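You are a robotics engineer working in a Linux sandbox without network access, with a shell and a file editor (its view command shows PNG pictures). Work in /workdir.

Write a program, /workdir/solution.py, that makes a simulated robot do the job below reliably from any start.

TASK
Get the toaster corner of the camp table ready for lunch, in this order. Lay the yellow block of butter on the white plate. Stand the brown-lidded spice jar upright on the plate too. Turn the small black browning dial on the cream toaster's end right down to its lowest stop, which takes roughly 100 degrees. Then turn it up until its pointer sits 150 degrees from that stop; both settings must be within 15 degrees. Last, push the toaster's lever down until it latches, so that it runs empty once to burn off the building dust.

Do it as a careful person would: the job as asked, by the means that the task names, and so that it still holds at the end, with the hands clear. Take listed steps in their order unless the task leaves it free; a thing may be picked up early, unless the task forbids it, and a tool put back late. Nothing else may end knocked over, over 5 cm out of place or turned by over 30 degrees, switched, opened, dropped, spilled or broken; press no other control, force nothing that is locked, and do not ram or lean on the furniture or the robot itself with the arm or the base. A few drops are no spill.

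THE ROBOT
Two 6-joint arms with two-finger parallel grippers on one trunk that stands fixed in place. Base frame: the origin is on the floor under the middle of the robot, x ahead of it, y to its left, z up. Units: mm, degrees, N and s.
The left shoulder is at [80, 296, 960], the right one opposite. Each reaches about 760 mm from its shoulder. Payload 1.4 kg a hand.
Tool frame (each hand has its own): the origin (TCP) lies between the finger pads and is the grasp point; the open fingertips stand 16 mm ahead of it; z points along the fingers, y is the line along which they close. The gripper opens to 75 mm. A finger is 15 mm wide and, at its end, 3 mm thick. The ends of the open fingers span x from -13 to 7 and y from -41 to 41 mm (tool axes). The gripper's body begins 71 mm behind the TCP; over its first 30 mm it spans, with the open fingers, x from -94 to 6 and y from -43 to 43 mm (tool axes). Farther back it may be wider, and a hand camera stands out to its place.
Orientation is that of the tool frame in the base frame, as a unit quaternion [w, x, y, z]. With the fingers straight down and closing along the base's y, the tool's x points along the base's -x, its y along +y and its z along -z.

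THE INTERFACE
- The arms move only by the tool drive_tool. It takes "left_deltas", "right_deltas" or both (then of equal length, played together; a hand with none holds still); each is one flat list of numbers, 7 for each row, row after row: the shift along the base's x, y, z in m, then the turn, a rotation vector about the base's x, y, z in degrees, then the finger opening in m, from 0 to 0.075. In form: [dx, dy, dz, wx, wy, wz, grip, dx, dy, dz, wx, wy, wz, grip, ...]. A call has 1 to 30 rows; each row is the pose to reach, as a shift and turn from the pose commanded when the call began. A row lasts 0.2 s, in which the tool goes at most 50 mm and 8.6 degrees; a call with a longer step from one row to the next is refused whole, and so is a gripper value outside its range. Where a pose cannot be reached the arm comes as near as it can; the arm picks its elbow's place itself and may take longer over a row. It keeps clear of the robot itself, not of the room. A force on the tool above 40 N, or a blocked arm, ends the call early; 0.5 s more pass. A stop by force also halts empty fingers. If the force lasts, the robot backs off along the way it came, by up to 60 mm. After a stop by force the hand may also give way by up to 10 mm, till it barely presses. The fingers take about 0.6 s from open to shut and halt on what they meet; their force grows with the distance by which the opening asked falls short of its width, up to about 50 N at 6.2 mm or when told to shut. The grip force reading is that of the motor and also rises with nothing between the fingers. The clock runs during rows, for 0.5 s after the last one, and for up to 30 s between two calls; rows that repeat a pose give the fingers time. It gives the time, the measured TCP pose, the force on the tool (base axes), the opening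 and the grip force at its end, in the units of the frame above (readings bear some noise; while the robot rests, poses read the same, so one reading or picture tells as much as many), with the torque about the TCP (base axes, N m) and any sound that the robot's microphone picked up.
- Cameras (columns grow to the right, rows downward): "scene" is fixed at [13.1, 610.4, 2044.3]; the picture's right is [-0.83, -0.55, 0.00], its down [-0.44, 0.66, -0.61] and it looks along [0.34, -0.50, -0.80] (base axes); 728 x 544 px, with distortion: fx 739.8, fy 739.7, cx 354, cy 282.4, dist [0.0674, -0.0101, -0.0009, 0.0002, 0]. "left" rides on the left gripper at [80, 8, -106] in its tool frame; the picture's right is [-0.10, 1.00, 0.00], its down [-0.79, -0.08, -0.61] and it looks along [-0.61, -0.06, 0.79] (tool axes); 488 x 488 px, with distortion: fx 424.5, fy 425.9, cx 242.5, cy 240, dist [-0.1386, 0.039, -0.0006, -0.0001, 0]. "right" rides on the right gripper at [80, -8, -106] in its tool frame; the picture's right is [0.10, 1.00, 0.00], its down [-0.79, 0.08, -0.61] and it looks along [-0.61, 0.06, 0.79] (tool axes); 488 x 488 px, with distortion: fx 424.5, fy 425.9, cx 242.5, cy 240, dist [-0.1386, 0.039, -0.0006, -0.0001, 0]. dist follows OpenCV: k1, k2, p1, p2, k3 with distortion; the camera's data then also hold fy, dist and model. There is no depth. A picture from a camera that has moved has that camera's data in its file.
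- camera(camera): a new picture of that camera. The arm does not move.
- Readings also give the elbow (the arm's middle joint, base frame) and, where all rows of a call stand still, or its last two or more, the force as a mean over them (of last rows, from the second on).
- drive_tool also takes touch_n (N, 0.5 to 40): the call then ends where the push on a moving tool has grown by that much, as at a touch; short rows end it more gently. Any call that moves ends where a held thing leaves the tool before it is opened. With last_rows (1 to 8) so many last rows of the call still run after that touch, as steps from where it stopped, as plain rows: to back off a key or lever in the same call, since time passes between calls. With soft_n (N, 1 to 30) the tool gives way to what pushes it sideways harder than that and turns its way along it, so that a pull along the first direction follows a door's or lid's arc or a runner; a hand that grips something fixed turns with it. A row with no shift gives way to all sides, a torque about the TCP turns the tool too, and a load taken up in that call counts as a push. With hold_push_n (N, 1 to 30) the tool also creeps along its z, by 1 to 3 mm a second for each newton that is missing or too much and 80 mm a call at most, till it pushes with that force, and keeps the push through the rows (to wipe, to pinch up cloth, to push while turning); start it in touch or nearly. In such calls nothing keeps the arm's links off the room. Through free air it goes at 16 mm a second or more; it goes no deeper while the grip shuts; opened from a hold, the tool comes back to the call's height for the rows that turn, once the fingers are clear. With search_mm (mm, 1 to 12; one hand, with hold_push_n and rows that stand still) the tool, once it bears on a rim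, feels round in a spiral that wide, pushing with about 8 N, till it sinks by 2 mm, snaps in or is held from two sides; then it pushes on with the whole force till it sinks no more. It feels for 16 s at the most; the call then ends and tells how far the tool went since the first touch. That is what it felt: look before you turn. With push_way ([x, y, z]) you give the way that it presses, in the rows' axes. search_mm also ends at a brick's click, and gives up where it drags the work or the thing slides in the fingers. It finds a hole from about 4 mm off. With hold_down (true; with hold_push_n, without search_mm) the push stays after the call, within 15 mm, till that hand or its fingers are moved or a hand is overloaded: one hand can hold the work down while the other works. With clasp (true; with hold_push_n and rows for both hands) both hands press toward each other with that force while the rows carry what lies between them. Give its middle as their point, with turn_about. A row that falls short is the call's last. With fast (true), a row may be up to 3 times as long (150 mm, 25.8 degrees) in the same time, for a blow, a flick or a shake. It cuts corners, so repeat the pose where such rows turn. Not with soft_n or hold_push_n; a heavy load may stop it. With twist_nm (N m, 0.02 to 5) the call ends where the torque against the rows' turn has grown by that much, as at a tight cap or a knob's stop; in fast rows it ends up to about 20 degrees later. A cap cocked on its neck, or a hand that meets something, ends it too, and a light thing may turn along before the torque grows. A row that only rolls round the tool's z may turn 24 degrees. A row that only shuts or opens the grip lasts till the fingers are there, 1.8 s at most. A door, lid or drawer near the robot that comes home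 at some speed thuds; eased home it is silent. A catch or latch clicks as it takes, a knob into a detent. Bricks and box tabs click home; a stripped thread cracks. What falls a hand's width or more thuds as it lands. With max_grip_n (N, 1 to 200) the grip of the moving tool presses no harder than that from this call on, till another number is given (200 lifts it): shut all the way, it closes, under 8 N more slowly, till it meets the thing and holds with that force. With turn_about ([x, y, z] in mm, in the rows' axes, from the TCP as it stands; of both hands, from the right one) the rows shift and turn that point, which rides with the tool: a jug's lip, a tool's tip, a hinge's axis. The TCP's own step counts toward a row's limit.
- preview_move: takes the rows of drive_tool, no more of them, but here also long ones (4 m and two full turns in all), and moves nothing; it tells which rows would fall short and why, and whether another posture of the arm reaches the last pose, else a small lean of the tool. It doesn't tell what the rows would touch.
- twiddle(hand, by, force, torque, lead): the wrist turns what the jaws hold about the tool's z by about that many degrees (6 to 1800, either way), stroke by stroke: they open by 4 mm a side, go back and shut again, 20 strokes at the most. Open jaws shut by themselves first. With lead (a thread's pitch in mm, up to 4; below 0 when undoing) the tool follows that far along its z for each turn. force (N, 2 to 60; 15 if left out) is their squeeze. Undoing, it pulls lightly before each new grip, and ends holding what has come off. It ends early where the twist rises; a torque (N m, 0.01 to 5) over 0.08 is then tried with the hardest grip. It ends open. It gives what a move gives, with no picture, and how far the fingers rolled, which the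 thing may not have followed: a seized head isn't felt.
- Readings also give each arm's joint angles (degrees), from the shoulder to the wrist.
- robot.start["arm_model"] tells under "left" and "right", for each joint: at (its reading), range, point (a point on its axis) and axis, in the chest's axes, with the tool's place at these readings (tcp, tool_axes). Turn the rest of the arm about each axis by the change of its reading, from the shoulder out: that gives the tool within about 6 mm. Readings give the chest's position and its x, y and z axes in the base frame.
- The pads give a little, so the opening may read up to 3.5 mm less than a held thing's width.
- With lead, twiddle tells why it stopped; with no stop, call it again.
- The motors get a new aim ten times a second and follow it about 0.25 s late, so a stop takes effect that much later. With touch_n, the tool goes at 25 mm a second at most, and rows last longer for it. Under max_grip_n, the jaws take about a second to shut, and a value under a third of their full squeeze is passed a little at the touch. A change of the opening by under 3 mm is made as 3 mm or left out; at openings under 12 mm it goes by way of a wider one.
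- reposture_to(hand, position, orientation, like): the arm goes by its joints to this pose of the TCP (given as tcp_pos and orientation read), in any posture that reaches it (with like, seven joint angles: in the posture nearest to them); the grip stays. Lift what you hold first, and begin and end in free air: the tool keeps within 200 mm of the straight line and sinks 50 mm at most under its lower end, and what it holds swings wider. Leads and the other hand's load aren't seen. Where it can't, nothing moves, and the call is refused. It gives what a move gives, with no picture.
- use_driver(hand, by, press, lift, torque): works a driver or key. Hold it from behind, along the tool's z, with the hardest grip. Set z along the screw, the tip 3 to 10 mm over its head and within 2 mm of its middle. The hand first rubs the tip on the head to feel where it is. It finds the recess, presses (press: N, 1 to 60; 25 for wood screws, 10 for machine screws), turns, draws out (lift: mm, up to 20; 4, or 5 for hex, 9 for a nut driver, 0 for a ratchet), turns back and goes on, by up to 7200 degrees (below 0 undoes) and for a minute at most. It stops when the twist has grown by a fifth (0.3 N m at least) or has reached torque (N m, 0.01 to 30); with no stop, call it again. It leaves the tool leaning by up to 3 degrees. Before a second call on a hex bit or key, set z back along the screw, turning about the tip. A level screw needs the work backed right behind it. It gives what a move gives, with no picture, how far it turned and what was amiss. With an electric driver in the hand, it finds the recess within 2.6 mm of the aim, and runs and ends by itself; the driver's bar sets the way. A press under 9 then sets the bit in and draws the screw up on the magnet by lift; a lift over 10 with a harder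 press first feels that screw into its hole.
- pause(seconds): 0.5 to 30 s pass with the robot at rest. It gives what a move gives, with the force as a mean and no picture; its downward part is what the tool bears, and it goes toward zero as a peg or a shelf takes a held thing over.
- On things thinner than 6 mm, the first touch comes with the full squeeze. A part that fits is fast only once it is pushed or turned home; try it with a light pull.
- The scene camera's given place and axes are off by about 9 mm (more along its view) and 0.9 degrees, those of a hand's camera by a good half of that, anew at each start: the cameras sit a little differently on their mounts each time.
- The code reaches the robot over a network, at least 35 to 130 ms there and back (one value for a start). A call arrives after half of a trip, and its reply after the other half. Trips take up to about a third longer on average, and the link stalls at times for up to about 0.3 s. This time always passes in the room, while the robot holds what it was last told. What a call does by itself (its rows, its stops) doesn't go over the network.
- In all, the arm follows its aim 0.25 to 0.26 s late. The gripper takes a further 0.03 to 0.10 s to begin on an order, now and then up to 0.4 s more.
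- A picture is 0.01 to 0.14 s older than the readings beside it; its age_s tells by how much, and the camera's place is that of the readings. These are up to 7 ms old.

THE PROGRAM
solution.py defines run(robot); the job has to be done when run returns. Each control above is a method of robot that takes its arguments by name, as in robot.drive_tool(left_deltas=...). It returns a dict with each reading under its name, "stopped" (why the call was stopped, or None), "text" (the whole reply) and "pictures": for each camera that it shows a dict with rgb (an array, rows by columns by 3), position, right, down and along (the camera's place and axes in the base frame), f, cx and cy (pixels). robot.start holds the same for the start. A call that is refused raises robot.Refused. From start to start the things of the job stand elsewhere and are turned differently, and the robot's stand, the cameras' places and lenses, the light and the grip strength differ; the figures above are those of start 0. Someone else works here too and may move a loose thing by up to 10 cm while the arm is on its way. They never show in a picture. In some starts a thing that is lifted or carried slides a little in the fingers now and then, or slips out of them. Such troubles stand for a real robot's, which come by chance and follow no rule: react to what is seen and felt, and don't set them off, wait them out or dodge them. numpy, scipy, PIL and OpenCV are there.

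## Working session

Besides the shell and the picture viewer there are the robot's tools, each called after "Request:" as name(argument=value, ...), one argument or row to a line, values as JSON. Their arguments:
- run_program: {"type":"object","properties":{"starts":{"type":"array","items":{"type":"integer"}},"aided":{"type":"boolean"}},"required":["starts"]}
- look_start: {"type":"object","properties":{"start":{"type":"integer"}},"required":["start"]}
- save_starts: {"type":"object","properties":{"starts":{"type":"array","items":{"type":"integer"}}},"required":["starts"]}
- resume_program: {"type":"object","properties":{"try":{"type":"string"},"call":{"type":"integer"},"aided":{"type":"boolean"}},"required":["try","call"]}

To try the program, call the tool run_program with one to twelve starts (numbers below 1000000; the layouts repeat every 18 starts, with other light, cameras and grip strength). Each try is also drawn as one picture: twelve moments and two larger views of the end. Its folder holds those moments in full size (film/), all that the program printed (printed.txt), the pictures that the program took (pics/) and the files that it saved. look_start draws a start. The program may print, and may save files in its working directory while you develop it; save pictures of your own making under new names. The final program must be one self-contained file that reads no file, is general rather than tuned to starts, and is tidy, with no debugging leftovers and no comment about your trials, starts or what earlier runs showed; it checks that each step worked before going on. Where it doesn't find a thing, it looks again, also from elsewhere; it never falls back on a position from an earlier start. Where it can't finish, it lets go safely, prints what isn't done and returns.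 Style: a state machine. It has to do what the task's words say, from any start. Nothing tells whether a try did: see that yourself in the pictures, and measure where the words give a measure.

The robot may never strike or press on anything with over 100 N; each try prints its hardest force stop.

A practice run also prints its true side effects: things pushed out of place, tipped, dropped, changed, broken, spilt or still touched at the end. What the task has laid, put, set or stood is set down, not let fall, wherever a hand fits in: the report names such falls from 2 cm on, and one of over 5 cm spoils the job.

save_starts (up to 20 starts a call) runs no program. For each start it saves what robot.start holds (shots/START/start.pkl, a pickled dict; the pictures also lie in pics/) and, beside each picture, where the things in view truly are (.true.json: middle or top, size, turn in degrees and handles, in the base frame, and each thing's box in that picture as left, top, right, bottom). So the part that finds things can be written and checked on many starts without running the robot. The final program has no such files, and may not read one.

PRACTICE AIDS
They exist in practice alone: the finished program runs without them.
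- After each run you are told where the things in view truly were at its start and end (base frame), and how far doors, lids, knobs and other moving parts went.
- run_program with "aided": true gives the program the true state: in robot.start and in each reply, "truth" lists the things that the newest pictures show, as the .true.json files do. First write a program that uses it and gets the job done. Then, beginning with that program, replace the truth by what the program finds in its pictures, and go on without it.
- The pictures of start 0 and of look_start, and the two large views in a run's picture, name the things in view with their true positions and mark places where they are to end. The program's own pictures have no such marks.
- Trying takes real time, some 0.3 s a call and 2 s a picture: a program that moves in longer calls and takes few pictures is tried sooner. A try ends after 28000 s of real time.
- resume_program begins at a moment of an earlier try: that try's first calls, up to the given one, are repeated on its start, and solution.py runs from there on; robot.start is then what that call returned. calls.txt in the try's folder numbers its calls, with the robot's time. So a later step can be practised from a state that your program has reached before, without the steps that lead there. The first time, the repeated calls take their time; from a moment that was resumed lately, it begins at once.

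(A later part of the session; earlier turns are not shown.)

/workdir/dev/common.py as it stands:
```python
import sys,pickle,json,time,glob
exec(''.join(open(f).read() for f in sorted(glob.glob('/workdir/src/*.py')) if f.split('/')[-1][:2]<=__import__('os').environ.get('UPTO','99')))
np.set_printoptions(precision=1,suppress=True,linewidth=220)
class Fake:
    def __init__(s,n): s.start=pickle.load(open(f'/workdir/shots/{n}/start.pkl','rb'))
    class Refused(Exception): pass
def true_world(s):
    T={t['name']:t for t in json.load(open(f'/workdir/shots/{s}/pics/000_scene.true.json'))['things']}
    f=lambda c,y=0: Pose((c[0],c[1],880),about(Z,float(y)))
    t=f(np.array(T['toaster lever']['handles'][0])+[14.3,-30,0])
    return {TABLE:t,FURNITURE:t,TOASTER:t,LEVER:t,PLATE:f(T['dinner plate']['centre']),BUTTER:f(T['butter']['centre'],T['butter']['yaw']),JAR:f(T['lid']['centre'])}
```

```bash
cd /workdir && cat > dev/t_grips.py <<'EOF'
exec(open('/workdir/dev/common.py').read())
for f in sorted(sum((glob.glob(f'runs/{p}_start*/log.pkl') for p in sys.argv[1:]),[])):
    L=pickle.load(open(f,'rb')); out=[]
    for i,e in enumerate(L):
        if e['call']=='drive_tool' and e['kw'].get('max_grip_n',200)<=6:
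            h='left' if 'left_deltas' in e['kw'] else 'right'; R=e['reply']
            if e['kw'][h+'_deltas'][-1]>0.06: continue
            nxt=[x['reply'] for x in L[i+1:i+8] if x['call']=='drive_tool'][:1]
            out.append(f"[{i+1}]{h[0]} {R[h+'_opening']:.1f}/{R[h+'_finger_force']:.1f} t{R['time']-[x for x in L[:i] if 'time' in x['reply']][-1]['reply']['time']:.1f}"+''.join(f" >{r[h+'_opening']:.1f}/{r[h+'_finger_force']:.1f}" for r in nxt))
    print(f[5:-8],' | '.join(out))
EOF
python3 dev/t_grips.py 023 025 030 031 034 037
```

```text
023_start18 [26]l 52.2/5.1 t3.7 >52.2/4.7
023_start19 [68]r 51.5/8.2 t3.8 >51.5/8.7
023_start20 [25]r 52.5/6.0 t3.4 >52.5/6.0 | [57]l 52.5/6.0 t3.8 >52.5/6.3
023_start21 [41]l 52.5/4.9 t3.8 >52.3/4.7
023_start22 [25]l 52.5/6.6 t3.8 >52.4/6.5
023_start23 [26]l 52.6/5.0 t3.8 >52.4/4.8
025_start19 [56]r 51.5/8.3 t3.7 >51.5/8.4
025_start24 [25]r 52.4/5.2 t3.3 >52.4/5.5 | [55]r 53.4/3.2 t3.6 >51.5/7.1 | [85]r 52.3/5.0 t3.8 >52.3/4.7 | [116]l 52.3/4.9 t3.6 >52.3/5.4
025_start25 [24]r 52.3/5.2 t3.4 >52.3/5.5
025_start26 [27]l 48.5/18.9 t3.7 >48.8/8.4
025_start27 
025_start28 [25]l 52.6/5.2 t3.4 >52.6/4.9
025_start29 [25]r 54.4/4.7 t3.3 >50.4/8.5 | [124]r 52.1/3.3 t3.7 >51.9/3.6
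030_start118 [25]l 52.4/5.7 t3.9 >52.4/5.2
030_start136 [25]l 52.5/5.9 t3.9 >52.5/5.7
030_start149 [27]l 52.3/5.9 t3.8 >52.3/5.0
030_start27 [31]r 52.1/5.9 t3.8 >52.1/5.1
031_start30 [23]l 52.2/4.8 t3.7 >52.2/4.8
031_start31 [33]l 52.5/6.8 t3.4 >52.1/5.0
031_start32 [26]l 50.2/15.7 t3.8 >50.7/8.6
031_start33 [38]l 52.2/5.9 t3.9 >52.2/5.9
031_start34 [39]l 52.4/6.6 t3.4 >52.4/5.5
031_start35 [57]r 52.4/5.1 t3.8 >52.4/5.5 | [90]l 52.4/5.5 t3.8 >52.4/5.4
031_start36 [59]l 52.3/4.6 t3.4 >52.3/4.3
031_start37 [25]r 52.1/8.8 t4.0 >52.5/3.5 | [60]r 51.4/6.9 t3.6 >51.4/7.3 | [94]l 53.2/6.5 t3.4 >52.5/2.9
031_start38 [27]r 52.4/5.4 t3.9 >52.1/4.5 | [58]l 51.8/6.7 t3.9 >51.8/6.2
031_start39 [29]l 54.9/2.8 t3.4 >51.6/4.6 | [65]l 51.3/5.7 t3.5 >51.3/5.7 | [98]l 54.9/3.0 t3.4 >51.3/5.3 | [129]l 51.6/3.8 t3.8 >51.6/3.5
031_start40 [27]l 52.5/6.0 t3.8 >52.5/6.3
031_start41 [36]r 54.6/3.9 t3.5 >51.4/8.2 | [70]l 52.1/5.1 t4.1 >52.1/5.0
034_start33 [41]l 52.2/6.1 t3.8 >52.2/6.3
034_start36 [38]l 52.3/4.6 t3.7 >52.3/4.6
034_start40 [25]l 52.5/6.3 t3.8 >52.5/6.5
034_start72 [72]l 52.5/4.0 t3.6 >52.5/4.1
037_start1000 [25]l 52.6/6.2 t3.7 >52.4/5.7
037_start1001 [26]r 52.1/4.5 t3.9 >52.1/4.7 | [55]l 52.1/5.1 t3.9 >52.1/4.5
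037_start1002 [25]l 52.4/5.4 t3.7 >52.4/5.1
037_start1003 [25]l 52.3/5.8 t3.8 >52.3/6.3
037_start1004 [26]l 52.4/5.4 t3.4 >52.4/5.6
037_start1005 [28]l 52.3/5.8 t3.9 >52.3/6.5
037_start1006 [28]l 53.1/7.0 t3.4 >52.7/4.8 | [63]l 50.9/8.4 t3.5 >50.9/9.4
037_start1007 [57]r 53.2/3.1 t3.5 >53.2/3.0 | [92]l 52.7/4.9 t3.4 >52.4/5.5
037_start1008 [29]l 52.5/5.6 t3.7 >52.5/4.8
037_start1009 [56]r 49.6/9.4 t4.6 >49.6/8.8
037_start1010 [63]r 47.9/7.3 t4.2 >74.9/0.1 | [83]r 49.3/4.2 t4.0 >49.0/3.6 | [119]l 49.0/3.4 t3.8 >49.0/4.4 | [148]l 49.3/8.0 t3.8 >48.6/4.8
037_start1011 [41]l 53.0/5.8 t3.3 >52.7/4.2 | [74]l 49.1/8.3 t4.2 >49.0/7.3 | [106]l 47.8/7.3 t4.3 >74.8/0.0 | [124]l 48.3/5.6 t4.0 >48.3/5.0
```

```bash
cd /workdir && awk '/== PICK butter/{f=1} f' runs/037_start1010/notes.txt | cut -c1-205 | grep -v "locate bright\|locate dark\|locate brown" | sed -n 1,75p
```

```text
[17] == PICK butter right 19 goal [491.9  42.  880. ]
[19]  r t58 n46 at [432. -32. 963.] off [ 1.3  2.2 -5.  -0.6  0.5  0.1] dq [ 32.3  61.  -44.  -32.8 -11.4 -16.5] strain [-0.  -0.5  0.6 -0.5 -0.1  0. ] F [-4. -3. -1.] gap 74.9 0.0
[20]   locate yellow 1 (array([484.8, -49.1, 872.9]), 50.6, [0.66, 0.66])
[20] TROUBLE in pick the butter is 55 mm from where it was
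[20] == RECOVER
[21]  r t59 n2 at [432. -32. 963.] off [ 0.3 -0.4 -0.2  0.   0.   0.1] dq [0. 0. 0. 0. 0. 0.] strain [-0.  -0.5  0.6 -0.5 -0.1  0. ] F [-5. -3. -3.] gap 74.9 0.1
[22]  r t62 n11 at [ 407.  -64. 1037.] off [-1.1 -0.4  0.1 -0.1  0.1 -0. ] dq [-2.2 -6.7 -8.  15.1 -1.1 -1.9] strain [-0.   0.1 -0.1 -0.2 -0.  -0.1] F [-3. -1. -4.] gap 74.9 0.0
[22] == PARK
[24]  r t72 n43 at [ 175. -294.  977.] off [ 0.  -0.1  1.9 -0.  -0.4  0.1] dq [-30.2 -54.3  52.4  16.8  12.5  18.3] strain [ 0.   0.4  0.2 -0.4  0.   0.1] F [2. 2. 3.] gap 74.9 0.0
[24] == SURVEY
[25]   locate yellow 1 (array([492.2, -60. , 878.2]), 52.6, [0.86, 0.96])
[26] == CHOOSE
[26] == PICK jar right 25 goal [ 578.9 -159.4  880. ]
[27]  r t95 n30 at [ 397. -167.  971.] off [ -1.4  -0.2 -10.2  -0.2   1.5   0. ] dq [ 15.7  23.9   3.1 -65.2 -12.1  -6.9] strain [ 0.1 -0.6 -0.4 -0.2  0.2 -0. ] F [-1. -1.  0.] gap 74.9 0.1
[28]   correct right by [6.  6.6 2.8 0.1 0.1 0. ] error [ 3.7 12.8 -9.8 -1.2  0.   0.6]
[29]  r t97 n4 at [ 431. -149.  958.] off [ 0.5  0.1  3.   0.1 -0.5  0.2] dq [ 0.9  7.4 -0.2 -8.8  0.8  0.2] strain [-0.1 -0.2 -0.2 -0.2  0.1  0. ] F [-4. -2. -1.] gap 74.9 0.0
[30]   correct right by [-2.7 -2.3  0.4 -0.2  0.5  0. ] error [ 1.  10.5 -9.4 -1.4  0.5  0.6]
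[31]  r t98 n4 at [ 452. -137.  939.] off [ 0.2 -0.6  1.4  0.1  0.  -0. ] dq [ 1.2  7.9 -2.  -6.   0.9  0.8] strain [-0.  -0.1  0.1 -0.5 -0.1 -0.2] F [-3. -3. -0.] gap 74.9 0.0
[32]  r t102 n8 at [ 453. -136.  941.] off [ 1.7  0.6  2.   0.2 -0.5  0.1] dq [0. 0. 0. 0. 0. 0.] strain [ 0.  -0.1  0.2 -0.2  0.1 -0.1] F [ 0. -0.  1.] gap 42.0 21.1
[35]  r t104 n3 at [ 450. -138.  942.] off [-3.4 -1.5 -5.  -0.2  0.8  0. ] dq [ 0.  -0.5 -0.8  1.2  0.  -0. ] strain [-0.  -0.1 -0.2 -0.6 -0.1 -0.2] F [ 2.  1. -3.] gap 42.0 20.8
[36]   locate yellow 1 (array([492.3, -59.8, 878.4]), 52.8, [0.84, 0.96])
[37] == CARRY
[38]  r t109 n20 at [ 578. -159.  941.] off [-1.2  0.3 -5.7  0.1  0.5  0.4] dq [  2.2  26.5 -34.8  12.3  34.9  26. ] strain [ 0.  -0.3 -0.7 -0.4  0.4 -0.1] F [-6. -2. -2.] gap 42.0 20.5
[39]   locate yellow 1 (array([493.2, -60.7, 876.6]), 52.7, [1.0, 0.97])
[40]  r t110 n1 at [ 580. -159.  946.] off [ 1.1  0.1 -1.3 -0.1  0.1  0.1] dq [ 0.1 -0.5  0.  -0.4  0.5 -0. ] strain [ 0.1 -0.6 -0.5 -0.3  0.5  0.1] F [ 0. -0. -4.] gap 42.0 20.9
[42]  r t111 n1 at [ 577. -160.  957.] off [-1.8 -0.8 -0.2 -0.2  0.   0.2] dq [ 0.1 -0.7 -1.6  2.6  0.1  0.2] strain [ 0.1 -0.3 -0.7 -0.6  0.5  0.3] F [-4. -2. -4.] gap 42.0 21.1
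[43]   locate yellow 1 (array([493.1, -60.6, 876.8]), 52.6, [1.0, 0.97])
[44] == SET_DOWN
[45]  r t112 n2 at [ 578. -158.  952.] off [-0.4  1.4  1.4  0.3 -0.3  0. ] dq [-0.   0.7  0.8 -1.6 -0.1  0.1] strain [-0.1 -0.2 -0.4 -0.8  0.4 -0.1] F [4. 2. 1.] gap 42.0 21.2
[46]  r t114 n2 at [ 579. -160.  942.] off [-0.1 -0.8 -1.9 -0.2  0.1 -0.1] dq [-0.1  0.6  0.8 -1.1  0.  -0.2] strain [-0.  -0.3 -0.7 -0.5  0.2  0. ] F [0. 0. 1.] gap 42.0 20.6
[47]  r t114 n2 at [ 581. -158.  941.] off [ 2.5  1.2  5.8  0.3 -0.9  0.1] dq [ 0.   0.5  1.1 -1.6 -0.1  0.1] strain [-0.1 -0.  -0.3 -0.2  0.3  0.1] F [-0. -0.  3.] gap 42.0 21.1
[48]  r t116 n2 at [ 583. -159.  940.] off [ 4.3  0.2  7.1  0.7 -1.5 -0.2] dq [-0.   0.4  0.6 -0.1  0.   0.1] strain [ 0.1  0.3 -0.1  0.8  0.2 -0.1] F [-2.  0.  2.] gap 42.0 21.4
[50]  r t117 n2 at [ 582. -160.  938.] off [-1.5  0.1 -2.5  0.1  0.2  0.2] dq [0. 0. 0. 0. 0. 0.] strain [ 0.1  0.4 -0.5  1.   0.4 -0. ] F [-0. -0.  2.] gap 74.9 0.1
[51]  r t119 n9 at [ 517. -148.  984.] off [-1.1 -0.6 -1.2 -0.4  0.7  0. ] dq [  4.9 -13.1   5.6  10.4   3.8   3.3] strain [ 0.1  0.1 -0.  -0.   0.3  0.1] F [4. 1. 0.] gap 74.9 0.1
[51] == PARK
[53]  r t130 n49 at [ 176. -291.  980.] off [-1.8 -1.1  1.6 -0.3 -0.1 -0.2] dq [-24.8 -53.   27.4  58.5 -28.3 -23.6] strain [ 0.2  0.5  0.2 -0.6 -0.   0. ] F [1. 1. 1.] gap 74.9 0.0
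[53] == SURVEY
[54]   locate yellow 1 (array([492.7, -60. , 877.4]), 52.8, [1.0, 0.98])
[55] == CHOOSE
[55] == PICK butter right 21 goal [491.9  42.  880. ]
[57]  r t149 n45 at [461. -99. 953.] off [ 1.1  1.6 -5.  -0.2  0.4 -0.2] dq [ 18.9  50.9 -23.1 -52.8 -24.1 -24.2] strain [-0.  -0.3  0.2 -0.1 -0.3 -0.3] F [-4. -1. -2.] gap 74.9 0.1
[58]   locate yellow 1 (array([492.7, -55.2, 875. ]), 53.2, [1.0, 0.92])
[58]   correct right by [ 0.7 -2.   6.1 -0.4  1.5 -0.3] error [ 1.7  8.5 -3.3 -1.7  2.   0.3]
[59]  r t150 n1 at [464. -96. 951.] off [-0.3 -1.1  0.1 -0.1  0.3 -0. ] dq [ 0.6  0.3  2.6 -4.8  0.   0. ] strain [-0.  -0.2  0.4 -0.6 -0.4 -0.3] F [ 0. -1.  3.] gap 74.9 0.0
[60]  r t151 n4 at [478. -74. 927.] off [-0.6  1.3  0.6  0.1 -0.1  0.5] dq [ 2.1  5.8 -1.2 -5.6  1.4  1.7] strain [-0.1 -0.2  0.4 -0.6 -0.1 -0. ] F [-3. -2.  1.] gap 74.9 0.1
[61]   locate yellow 1 (array([491.7, -57.4, 881.6]), 51.5, [0.98, 0.87])
[61]   correct right by [ 0.4 -0.9 -1.6 -0.1  0.1  1.3] error [ 2.1  7.6 -4.8 -1.8  2.   1.6]
[62]  r t153 n3 at [492. -59. 904.] off [ 0.4 -1.  -1.1  0.2 -0.3  0.1] dq [ 1.8  5.1 -1.7 -4.3  2.4  2.7] strain [-0.   0.  -0.2  0.1 -0.   0. ] F [-3. -2.  0.] gap 74.9 0.0
[63]  r t157 n8 at [493. -57. 905.] off [ 1.3  1.7  1.3  0.3 -0.  -0.1] dq [0. 0. 0. 0. 0. 0.] strain [-0.1 -0.2  0.2  0.1  0.1 -0.3] F [-4. -2.  0.] gap 47.9 7.3
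[64] TROUBLE in pick the butter is not gripped: the fingers are 48 mm apart
[64] == RECOVER
[65]  r t158 n2 at [493. -57. 905.] off [ 0.3 -0.3 -0.7  0.   0.  -0. ] dq [0. 0. 0. 0. 0. 0.] strain [-0.1 -0.1  0.1  0.3 -0.1 -0.5] F [-0. -0.  1.] gap 74.9 0.1
[66]  r t161 n11 at [458. -99. 966.] off [-2.4  0.4 -2.  -0.3  0.6 -0.2] dq [ -4.2 -13.5   2.3  12.4  -2.9  -3.2] strain [-0.3 -0.  -0.1 -0.4 -0.4 -0.3] F [ 2.  1. -1.] gap 74.9 0.0
[66] == PARK
[68]  r t171 n44 at [ 180. -291.  984.] off [ 0.6  1.8  1.7  0.4 -0.9  0.3] dq [-19.7 -48.8  21.1  55.   22.3  22.2] strain [-0.5  0.6 -0.  -0.3  0.  -0.4] F [1. 1. 2.] gap 74.9 0.0
[68] == SURVEY
[69]   locate yellow 1 (array([497.3, -67.3, 869.2]), 51.7, [1.0, 0.95])
[69] == INSPECT
[72]  r t180 n33 at [ 494. -228. 1039.] off [ 3.2 -4.4 -5.5 -0.2  0.5 -0.4] dq [  7.6  52.9 -47.6 -25.6  -4.   -3.8] strain [ 0.1 -0.3  0.1 -0.1  0.1 -0.1] F [-5. -0. -2.] gap 74.9 0.1
[73] == PARK
[75]  r t188 n33 at [ 177. -293.  983.] off [-1.9 -0.2 -0.1 -0.1 -0.8  0.1] dq [ -7.3 -53.2  48.   25.8   4.3   3.8] strain [-0.1  0.9 -0.1 -0.2 -0.2 -0.2] F [-0.  0.  2.] gap 74.9 0.0
[75] == CHOOSE
[75] == PICK butter right 21 goal [491.9  42.  880. ]
[77]  r t205 n44 at [ 462. -101.  952.] off [ 1.6 -0.4 -6.1 -0.2  0.8  0. ] dq [ 19.7  50.4 -20.2 -57.1 -21.7 -21.7] strain [ 0.1 -0.3  0.3 -0.4 -0.1 -0.1] F [-5. -2. -2.] gap 74.9 0.1
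[78]   locate yellow 1 (array([498.3, -49.5, 874.3]), 52.8, [1.0, 0.88])
[78]   correct right by [-4.3 -5.3  8.6 -2.1  1.6 -1.2] error [-2.2  2.3  3.7 -4.   3.7  0.5]
[79]  r t206 n2 at [464. -96. 950.] off [-0.2 -1.2 -1.  -0.2 -0.2  0.1] dq [ 0.4  1.3  2.9 -7.5 -1.5  0.5] strain [ 0.  -0.1 -0.  -0.2 -0.3  0.2] F [0. 0. 2.] gap 74.9 0.1
[80]  r t208 n4 at [479. -75. 927.] off [-0.4  0.6  0.6  0.3  0.2  0.3] dq [ 2.   6.3 -2.2 -4.7  1.3  1.8] strain [ 0.1 -0.2  0.2 -0.5  0.3  0.2] F [-3. -1.  1.] gap 74.9 0.1
[81]   locate yellow 1 (array([491.9, -58.9, 886.6]), 50.2, [0.96, 0.72])
[81]   correct right by [ 1.4 -0.6 -6.8  0.7  0.   1.4] error [-0.8  1.7 -3.1 -3.2  3.7  1.9]
[82]  r t209 n3 at [495. -59. 905.] off [ 2.3  0.1  0.4  0.1 -0.4  0.1] dq [ 2.2  4.6 -2.8 -2.3  3.4  2. ] strain [ 0.2 -0.3  0.2  0.1  0.2  0.3] F [-3. -2.  2.] gap 74.9 0.1
[83]  r t213 n8 at [495. -58. 906.] off [-0.2  0.7  0.2  0.3  0.2 -0.1] dq [0. 0. 0. 0. 0. 0.] strain [ 0.1 -0.3  0.2  0.1  0.3 -0. ] F [-3. -2. -0.] gap 49.3 4.2
[86]  r t216 n11 at [486. -62. 912.] off [ -8.5  -4.4 -13.8  -1.3   2.6   0. ] dq [ 0.  -1.7 -2.6  4.2  0.   0. ] strain [ 0.  -0.7 -0.6 -1.4 -0.1 -0. ] F [ 1.  0. -5.] gap 49.0 3.6
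[88] == CARRY
[89]  r t221 n16 at [493.  42. 928.] off [ 1.5  0.1  2.3  0.4 -0.1  0.7] dq [ 17.7  10.7 -18.    4.9  35.8  35.4] strain [ 0.3 -0.4 -0.7 -0.9  0.8  0.4] F [-4. -4. -3.] gap 49.0 4.2
```

```bash
cd /workdir && cat > /tmp/x_grip.py <<'EOF'
import numpy as np
H="right"
def run(robot):
    t=[robot.start["time"]]
    def go(tag,ops,**k):
        r=robot.drive_tool(**{H+"_deltas":[v for o in ops for v in (0,0,0,0,0,0,o/1000)]},**k)
        s=f"{r[H+'_opening']:.1f}/{r[H+'_finger_force']:.1f}({r['time']-t[0]:.1f}s)"; t[0]=r["time"]; return s
    for lim in (200,5):
      for ask in (53.5,53,52.5,52,51.5):
        out=[]
        for _ in range(2):
            out.append(go("",[66,60,56.6,ask,ask,ask],max_grip_n=lim)+" "+go("",[ask]*3)); go("",[70]*2)
        print("lim",lim,"ask",ask,*out,sep="  ")
    for lim in (2,3,4,5,3):
        out=[]
        for _ in range(5):
            out.append(go("",[0]*8,max_grip_n=lim)+" "+go("",[0]*3)); go("",[75]*2,max_grip_n=200)
        print("lim",lim,*out,sep="  ")
EOF
cp /tmp/x_grip.py solution.py; cp /tmp/x_grip.py dev/x_grip.py; sed -n 60,64p runs/037_start1010/calls.txt | cut -c1-200
```

```text
60 151.2 s drive_tool
61 151.3 s camera
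62 152.6 s drive_tool
63 156.8 s drive_tool
64 156.9 s camera
```

Request:
resume_program(
  try="037_start1010",
  call=62,
)

```text
start 1010: the program ran to its end; ended at 402 s after 135 calls; force stops 0; side effects: butter broken; picture: runs/038_start1010/film.png
truly, at the start (base frame, mm): butter middle [453.0, -17.0, 898.0], turned -126.0 degrees; dinner plate middle [510.0, 230.0, 892.0], turned 180.0 degrees; spice jar middle [451.0, -152.0, 930.0], turned -156.0 degrees; toaster browning dial middle [662.0, 20.0, 918.0], turned to 100.0 degrees (shut 0.0, open 250.0); toaster lever middle [771.0, 50.0, 1006.0], slid to -0.0 (shut 0.0, open 76.0); microwave timer dial middle [380.0, 426.0, 977.0], turned to 0.0 degrees (shut 0.0, open 300.0); lid middle [451.0, -152.0, 974.0], turned -156.0 degrees; microwave power dial middle [380.0, 426.0, 1074.0], turned to 180.0 degrees (shut 0.0, open 180.0); slice of bread middle [469.0, 531.0, 1157.0]; microwave door middle [408.0, 656.0, 1021.0], turned to 0.0 degrees (shut 0.0, open 100.0); green hand towel middle [689.0, -472.0, 913.0], its own corners [[818.0, -299.0, 913.0], [576.0, -296.0, 913.0], [567.0, -637.0, 913.0], [810.0, -640.0, 913.0]], 100% lying open; toaster cancel button middle [665.0, 80.0, 918.0], slid to -0.0 (shut 0.0, open 2.0)
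truly, at the end (base frame, mm): butter middle [489.0, -76.0, 898.0], turned -128.0 degrees; dinner plate middle [510.0, 230.0, 892.0], turned 180.0 degrees; spice jar middle [581.0, -172.0, 930.0], turned 162.0 degrees; toaster browning dial middle [662.0, 20.0, 918.0], turned to 100.0 degrees (shut 0.0, open 250.0); toaster lever middle [771.0, 50.0, 1006.0], slid to -0.0 (shut 0.0, open 76.0); lid middle [581.0, -172.0, 974.0], turned 162.0 degrees; toaster cancel button middle [665.0, 80.0, 918.0], slid to -0.0 (shut 0.0, open 2.0); microwave timer dial middle [380.0, 426.0, 977.0], turned to 0.0 degrees (shut 0.0, open 300.0); microwave power dial middle [380.0, 426.0, 1074.0], turned to 180.0 degrees (shut 0.0, open 180.0); toaster middle [802.0, 50.0, 975.0], turned -90.0 degrees; slice of bread middle [469.0, 531.0, 1157.0]; microwave door middle [408.0, 656.0, 1021.0], turned to 0.0 degrees (shut 0.0, open 100.0); green hand towel middle [689.0, -472.0, 913.0], its own corners [[818.0, -299.0, 913.0], [576.0, -296.0, 913.0], [567.0, -637.0, 913.0], [810.0, -640.0, 913.0]], 100% lying open
truly, parts that move: toaster browning dial turns from 0 (shut) to 250 (open) degrees: 100 at the start, 100 to 100 on the way, 100 at the end; toaster lever slides from 0 (shut) to 76 (open) mm: -0 at the start, -0 to -0 on the way, -0 at the end; microwave timer dial turns from 0 (shut) to 300 (open) degrees: 0 at the start, 0 to 0 on the way, 0 at the end; microwave power dial turns from 0 (shut) to 180 (open) degrees: 180 at the start, 180 to 180 on the way, 180 at the end; microwave door turns from 0 (shut) to 100 (open) degrees: 0 at the start, 0 to 0 on the way, 0 at the end; toaster cancel button slides from 0 (shut) to 2 (open) mm: -0 at the start, -0 to -0 on the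 way, -0 at the end
lim  200  ask  53.5  52.5/5.3(2.0s) 52.5/4.1(1.3s)  53.5/1.6(1.8s) 53.5/1.7(1.3s)
lim  200  ask  53  53.2/2.6(1.8s) 53.2/2.4(1.3s)  52.1/5.4(2.3s) 52.1/5.3(1.2s)
lim  200  ask  52.5  52.8/3.2(2.1s) 52.8/3.6(1.2s)  52.1/5.2(2.3s) 52.1/5.8(1.2s)
lim  200  ask  52  51.8/6.7(1.9s) 51.8/6.6(1.2s)  52.5/4.2(1.8s) 52.5/4.1(1.3s)
lim  200  ask  51.5  52.5/4.4(1.8s) 52.5/4.2(1.3s)  52.1/4.0(2.0s) 52.1/5.4(1.3s)
lim  5  ask  53.5  52.5/4.1(2.0s) 52.5/4.5(1.3s)  52.5/4.3(2.3s) 52.5/3.5(1.2s)
lim  5  ask  53  52.1/5.7(2.0s) 52.1/6.0(1.2s)  52.1/4.4(2.4s) 52.1/5.1(1.3s)
lim  5  ask  52.5  52.5/3.9(2.3s) 52.5/3.9(1.2s)  52.5/4.2(1.9s) 52.5/3.9(1.2s)
lim  5  ask  52  52.5/4.6(2.0s) 52.5/3.9(1.3s)  52.5/4.6(2.0s) 52.5/4.4(1.3s)
lim  5  ask  51.5  52.1/5.5(2.4s) 52.1/5.9(1.3s)  52.1/5.3(2.4s) 52.1/5.2(1.3s)
lim  2  48.3/6.6(3.8s) 48.6/5.9(1.2s)  50.0/2.6(3.9s) 50.0/2.5(1.2s)  49.0/4.5(3.6s) 49.0/5.0(1.2s)  49.0/5.2(3.6s) 49.0/4.6(1.2s)  49.0/5.4(3.8s) 49.0/4.9(1.2s)
lim  3  49.0/4.7(4.0s) 49.0/4.4(1.2s)  49.0/5.2(4.0s) 49.0/4.8(1.3s)  49.0/4.7(3.8s) 49.0/5.2(1.3s)  49.0/4.8(4.1s) 49.0/5.1(1.2s)  49.0/4.7(3.6s) 49.0/4.8(1.2s)
lim  4  49.3/4.4(3.8s) 49.3/4.2(1.3s)  49.3/4.2(3.8s) 49.3/4.1(1.3s)  49.3/3.8(3.8s) 49.3/4.1(1.3s)  49.3/4.3(3.9s) 49.3/3.7(1.2s)  49.0/5.0(3.7s) 49.0/5.2(1.2s)
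lim  5  49.3/4.1(3.8s) 49.3/4.8(1.2s)  49.3/4.4(3.8s) 49.3/4.3(1.2s)  49.3/4.7(3.8s) 49.3/4.6(1.3s)  49.3/3.9(3.8s) 49.3/4.1(1.3s)  49.3/4.5(4.0s) 49.3/4.9(1.3s)
lim  3  49.0/5.0(4.4s) 49.0/4.5(1.3s)  49.0/5.0(4.1s) 49.0/4.9(1.2s)  49.0/4.7(4.0s) 49.0/4.5(1.3s)  49.3/4.4(3.7s) 49.3/4.6(1.2s)  49.0/4.8(4.0s) 49.0/4.9(1.2s)
```

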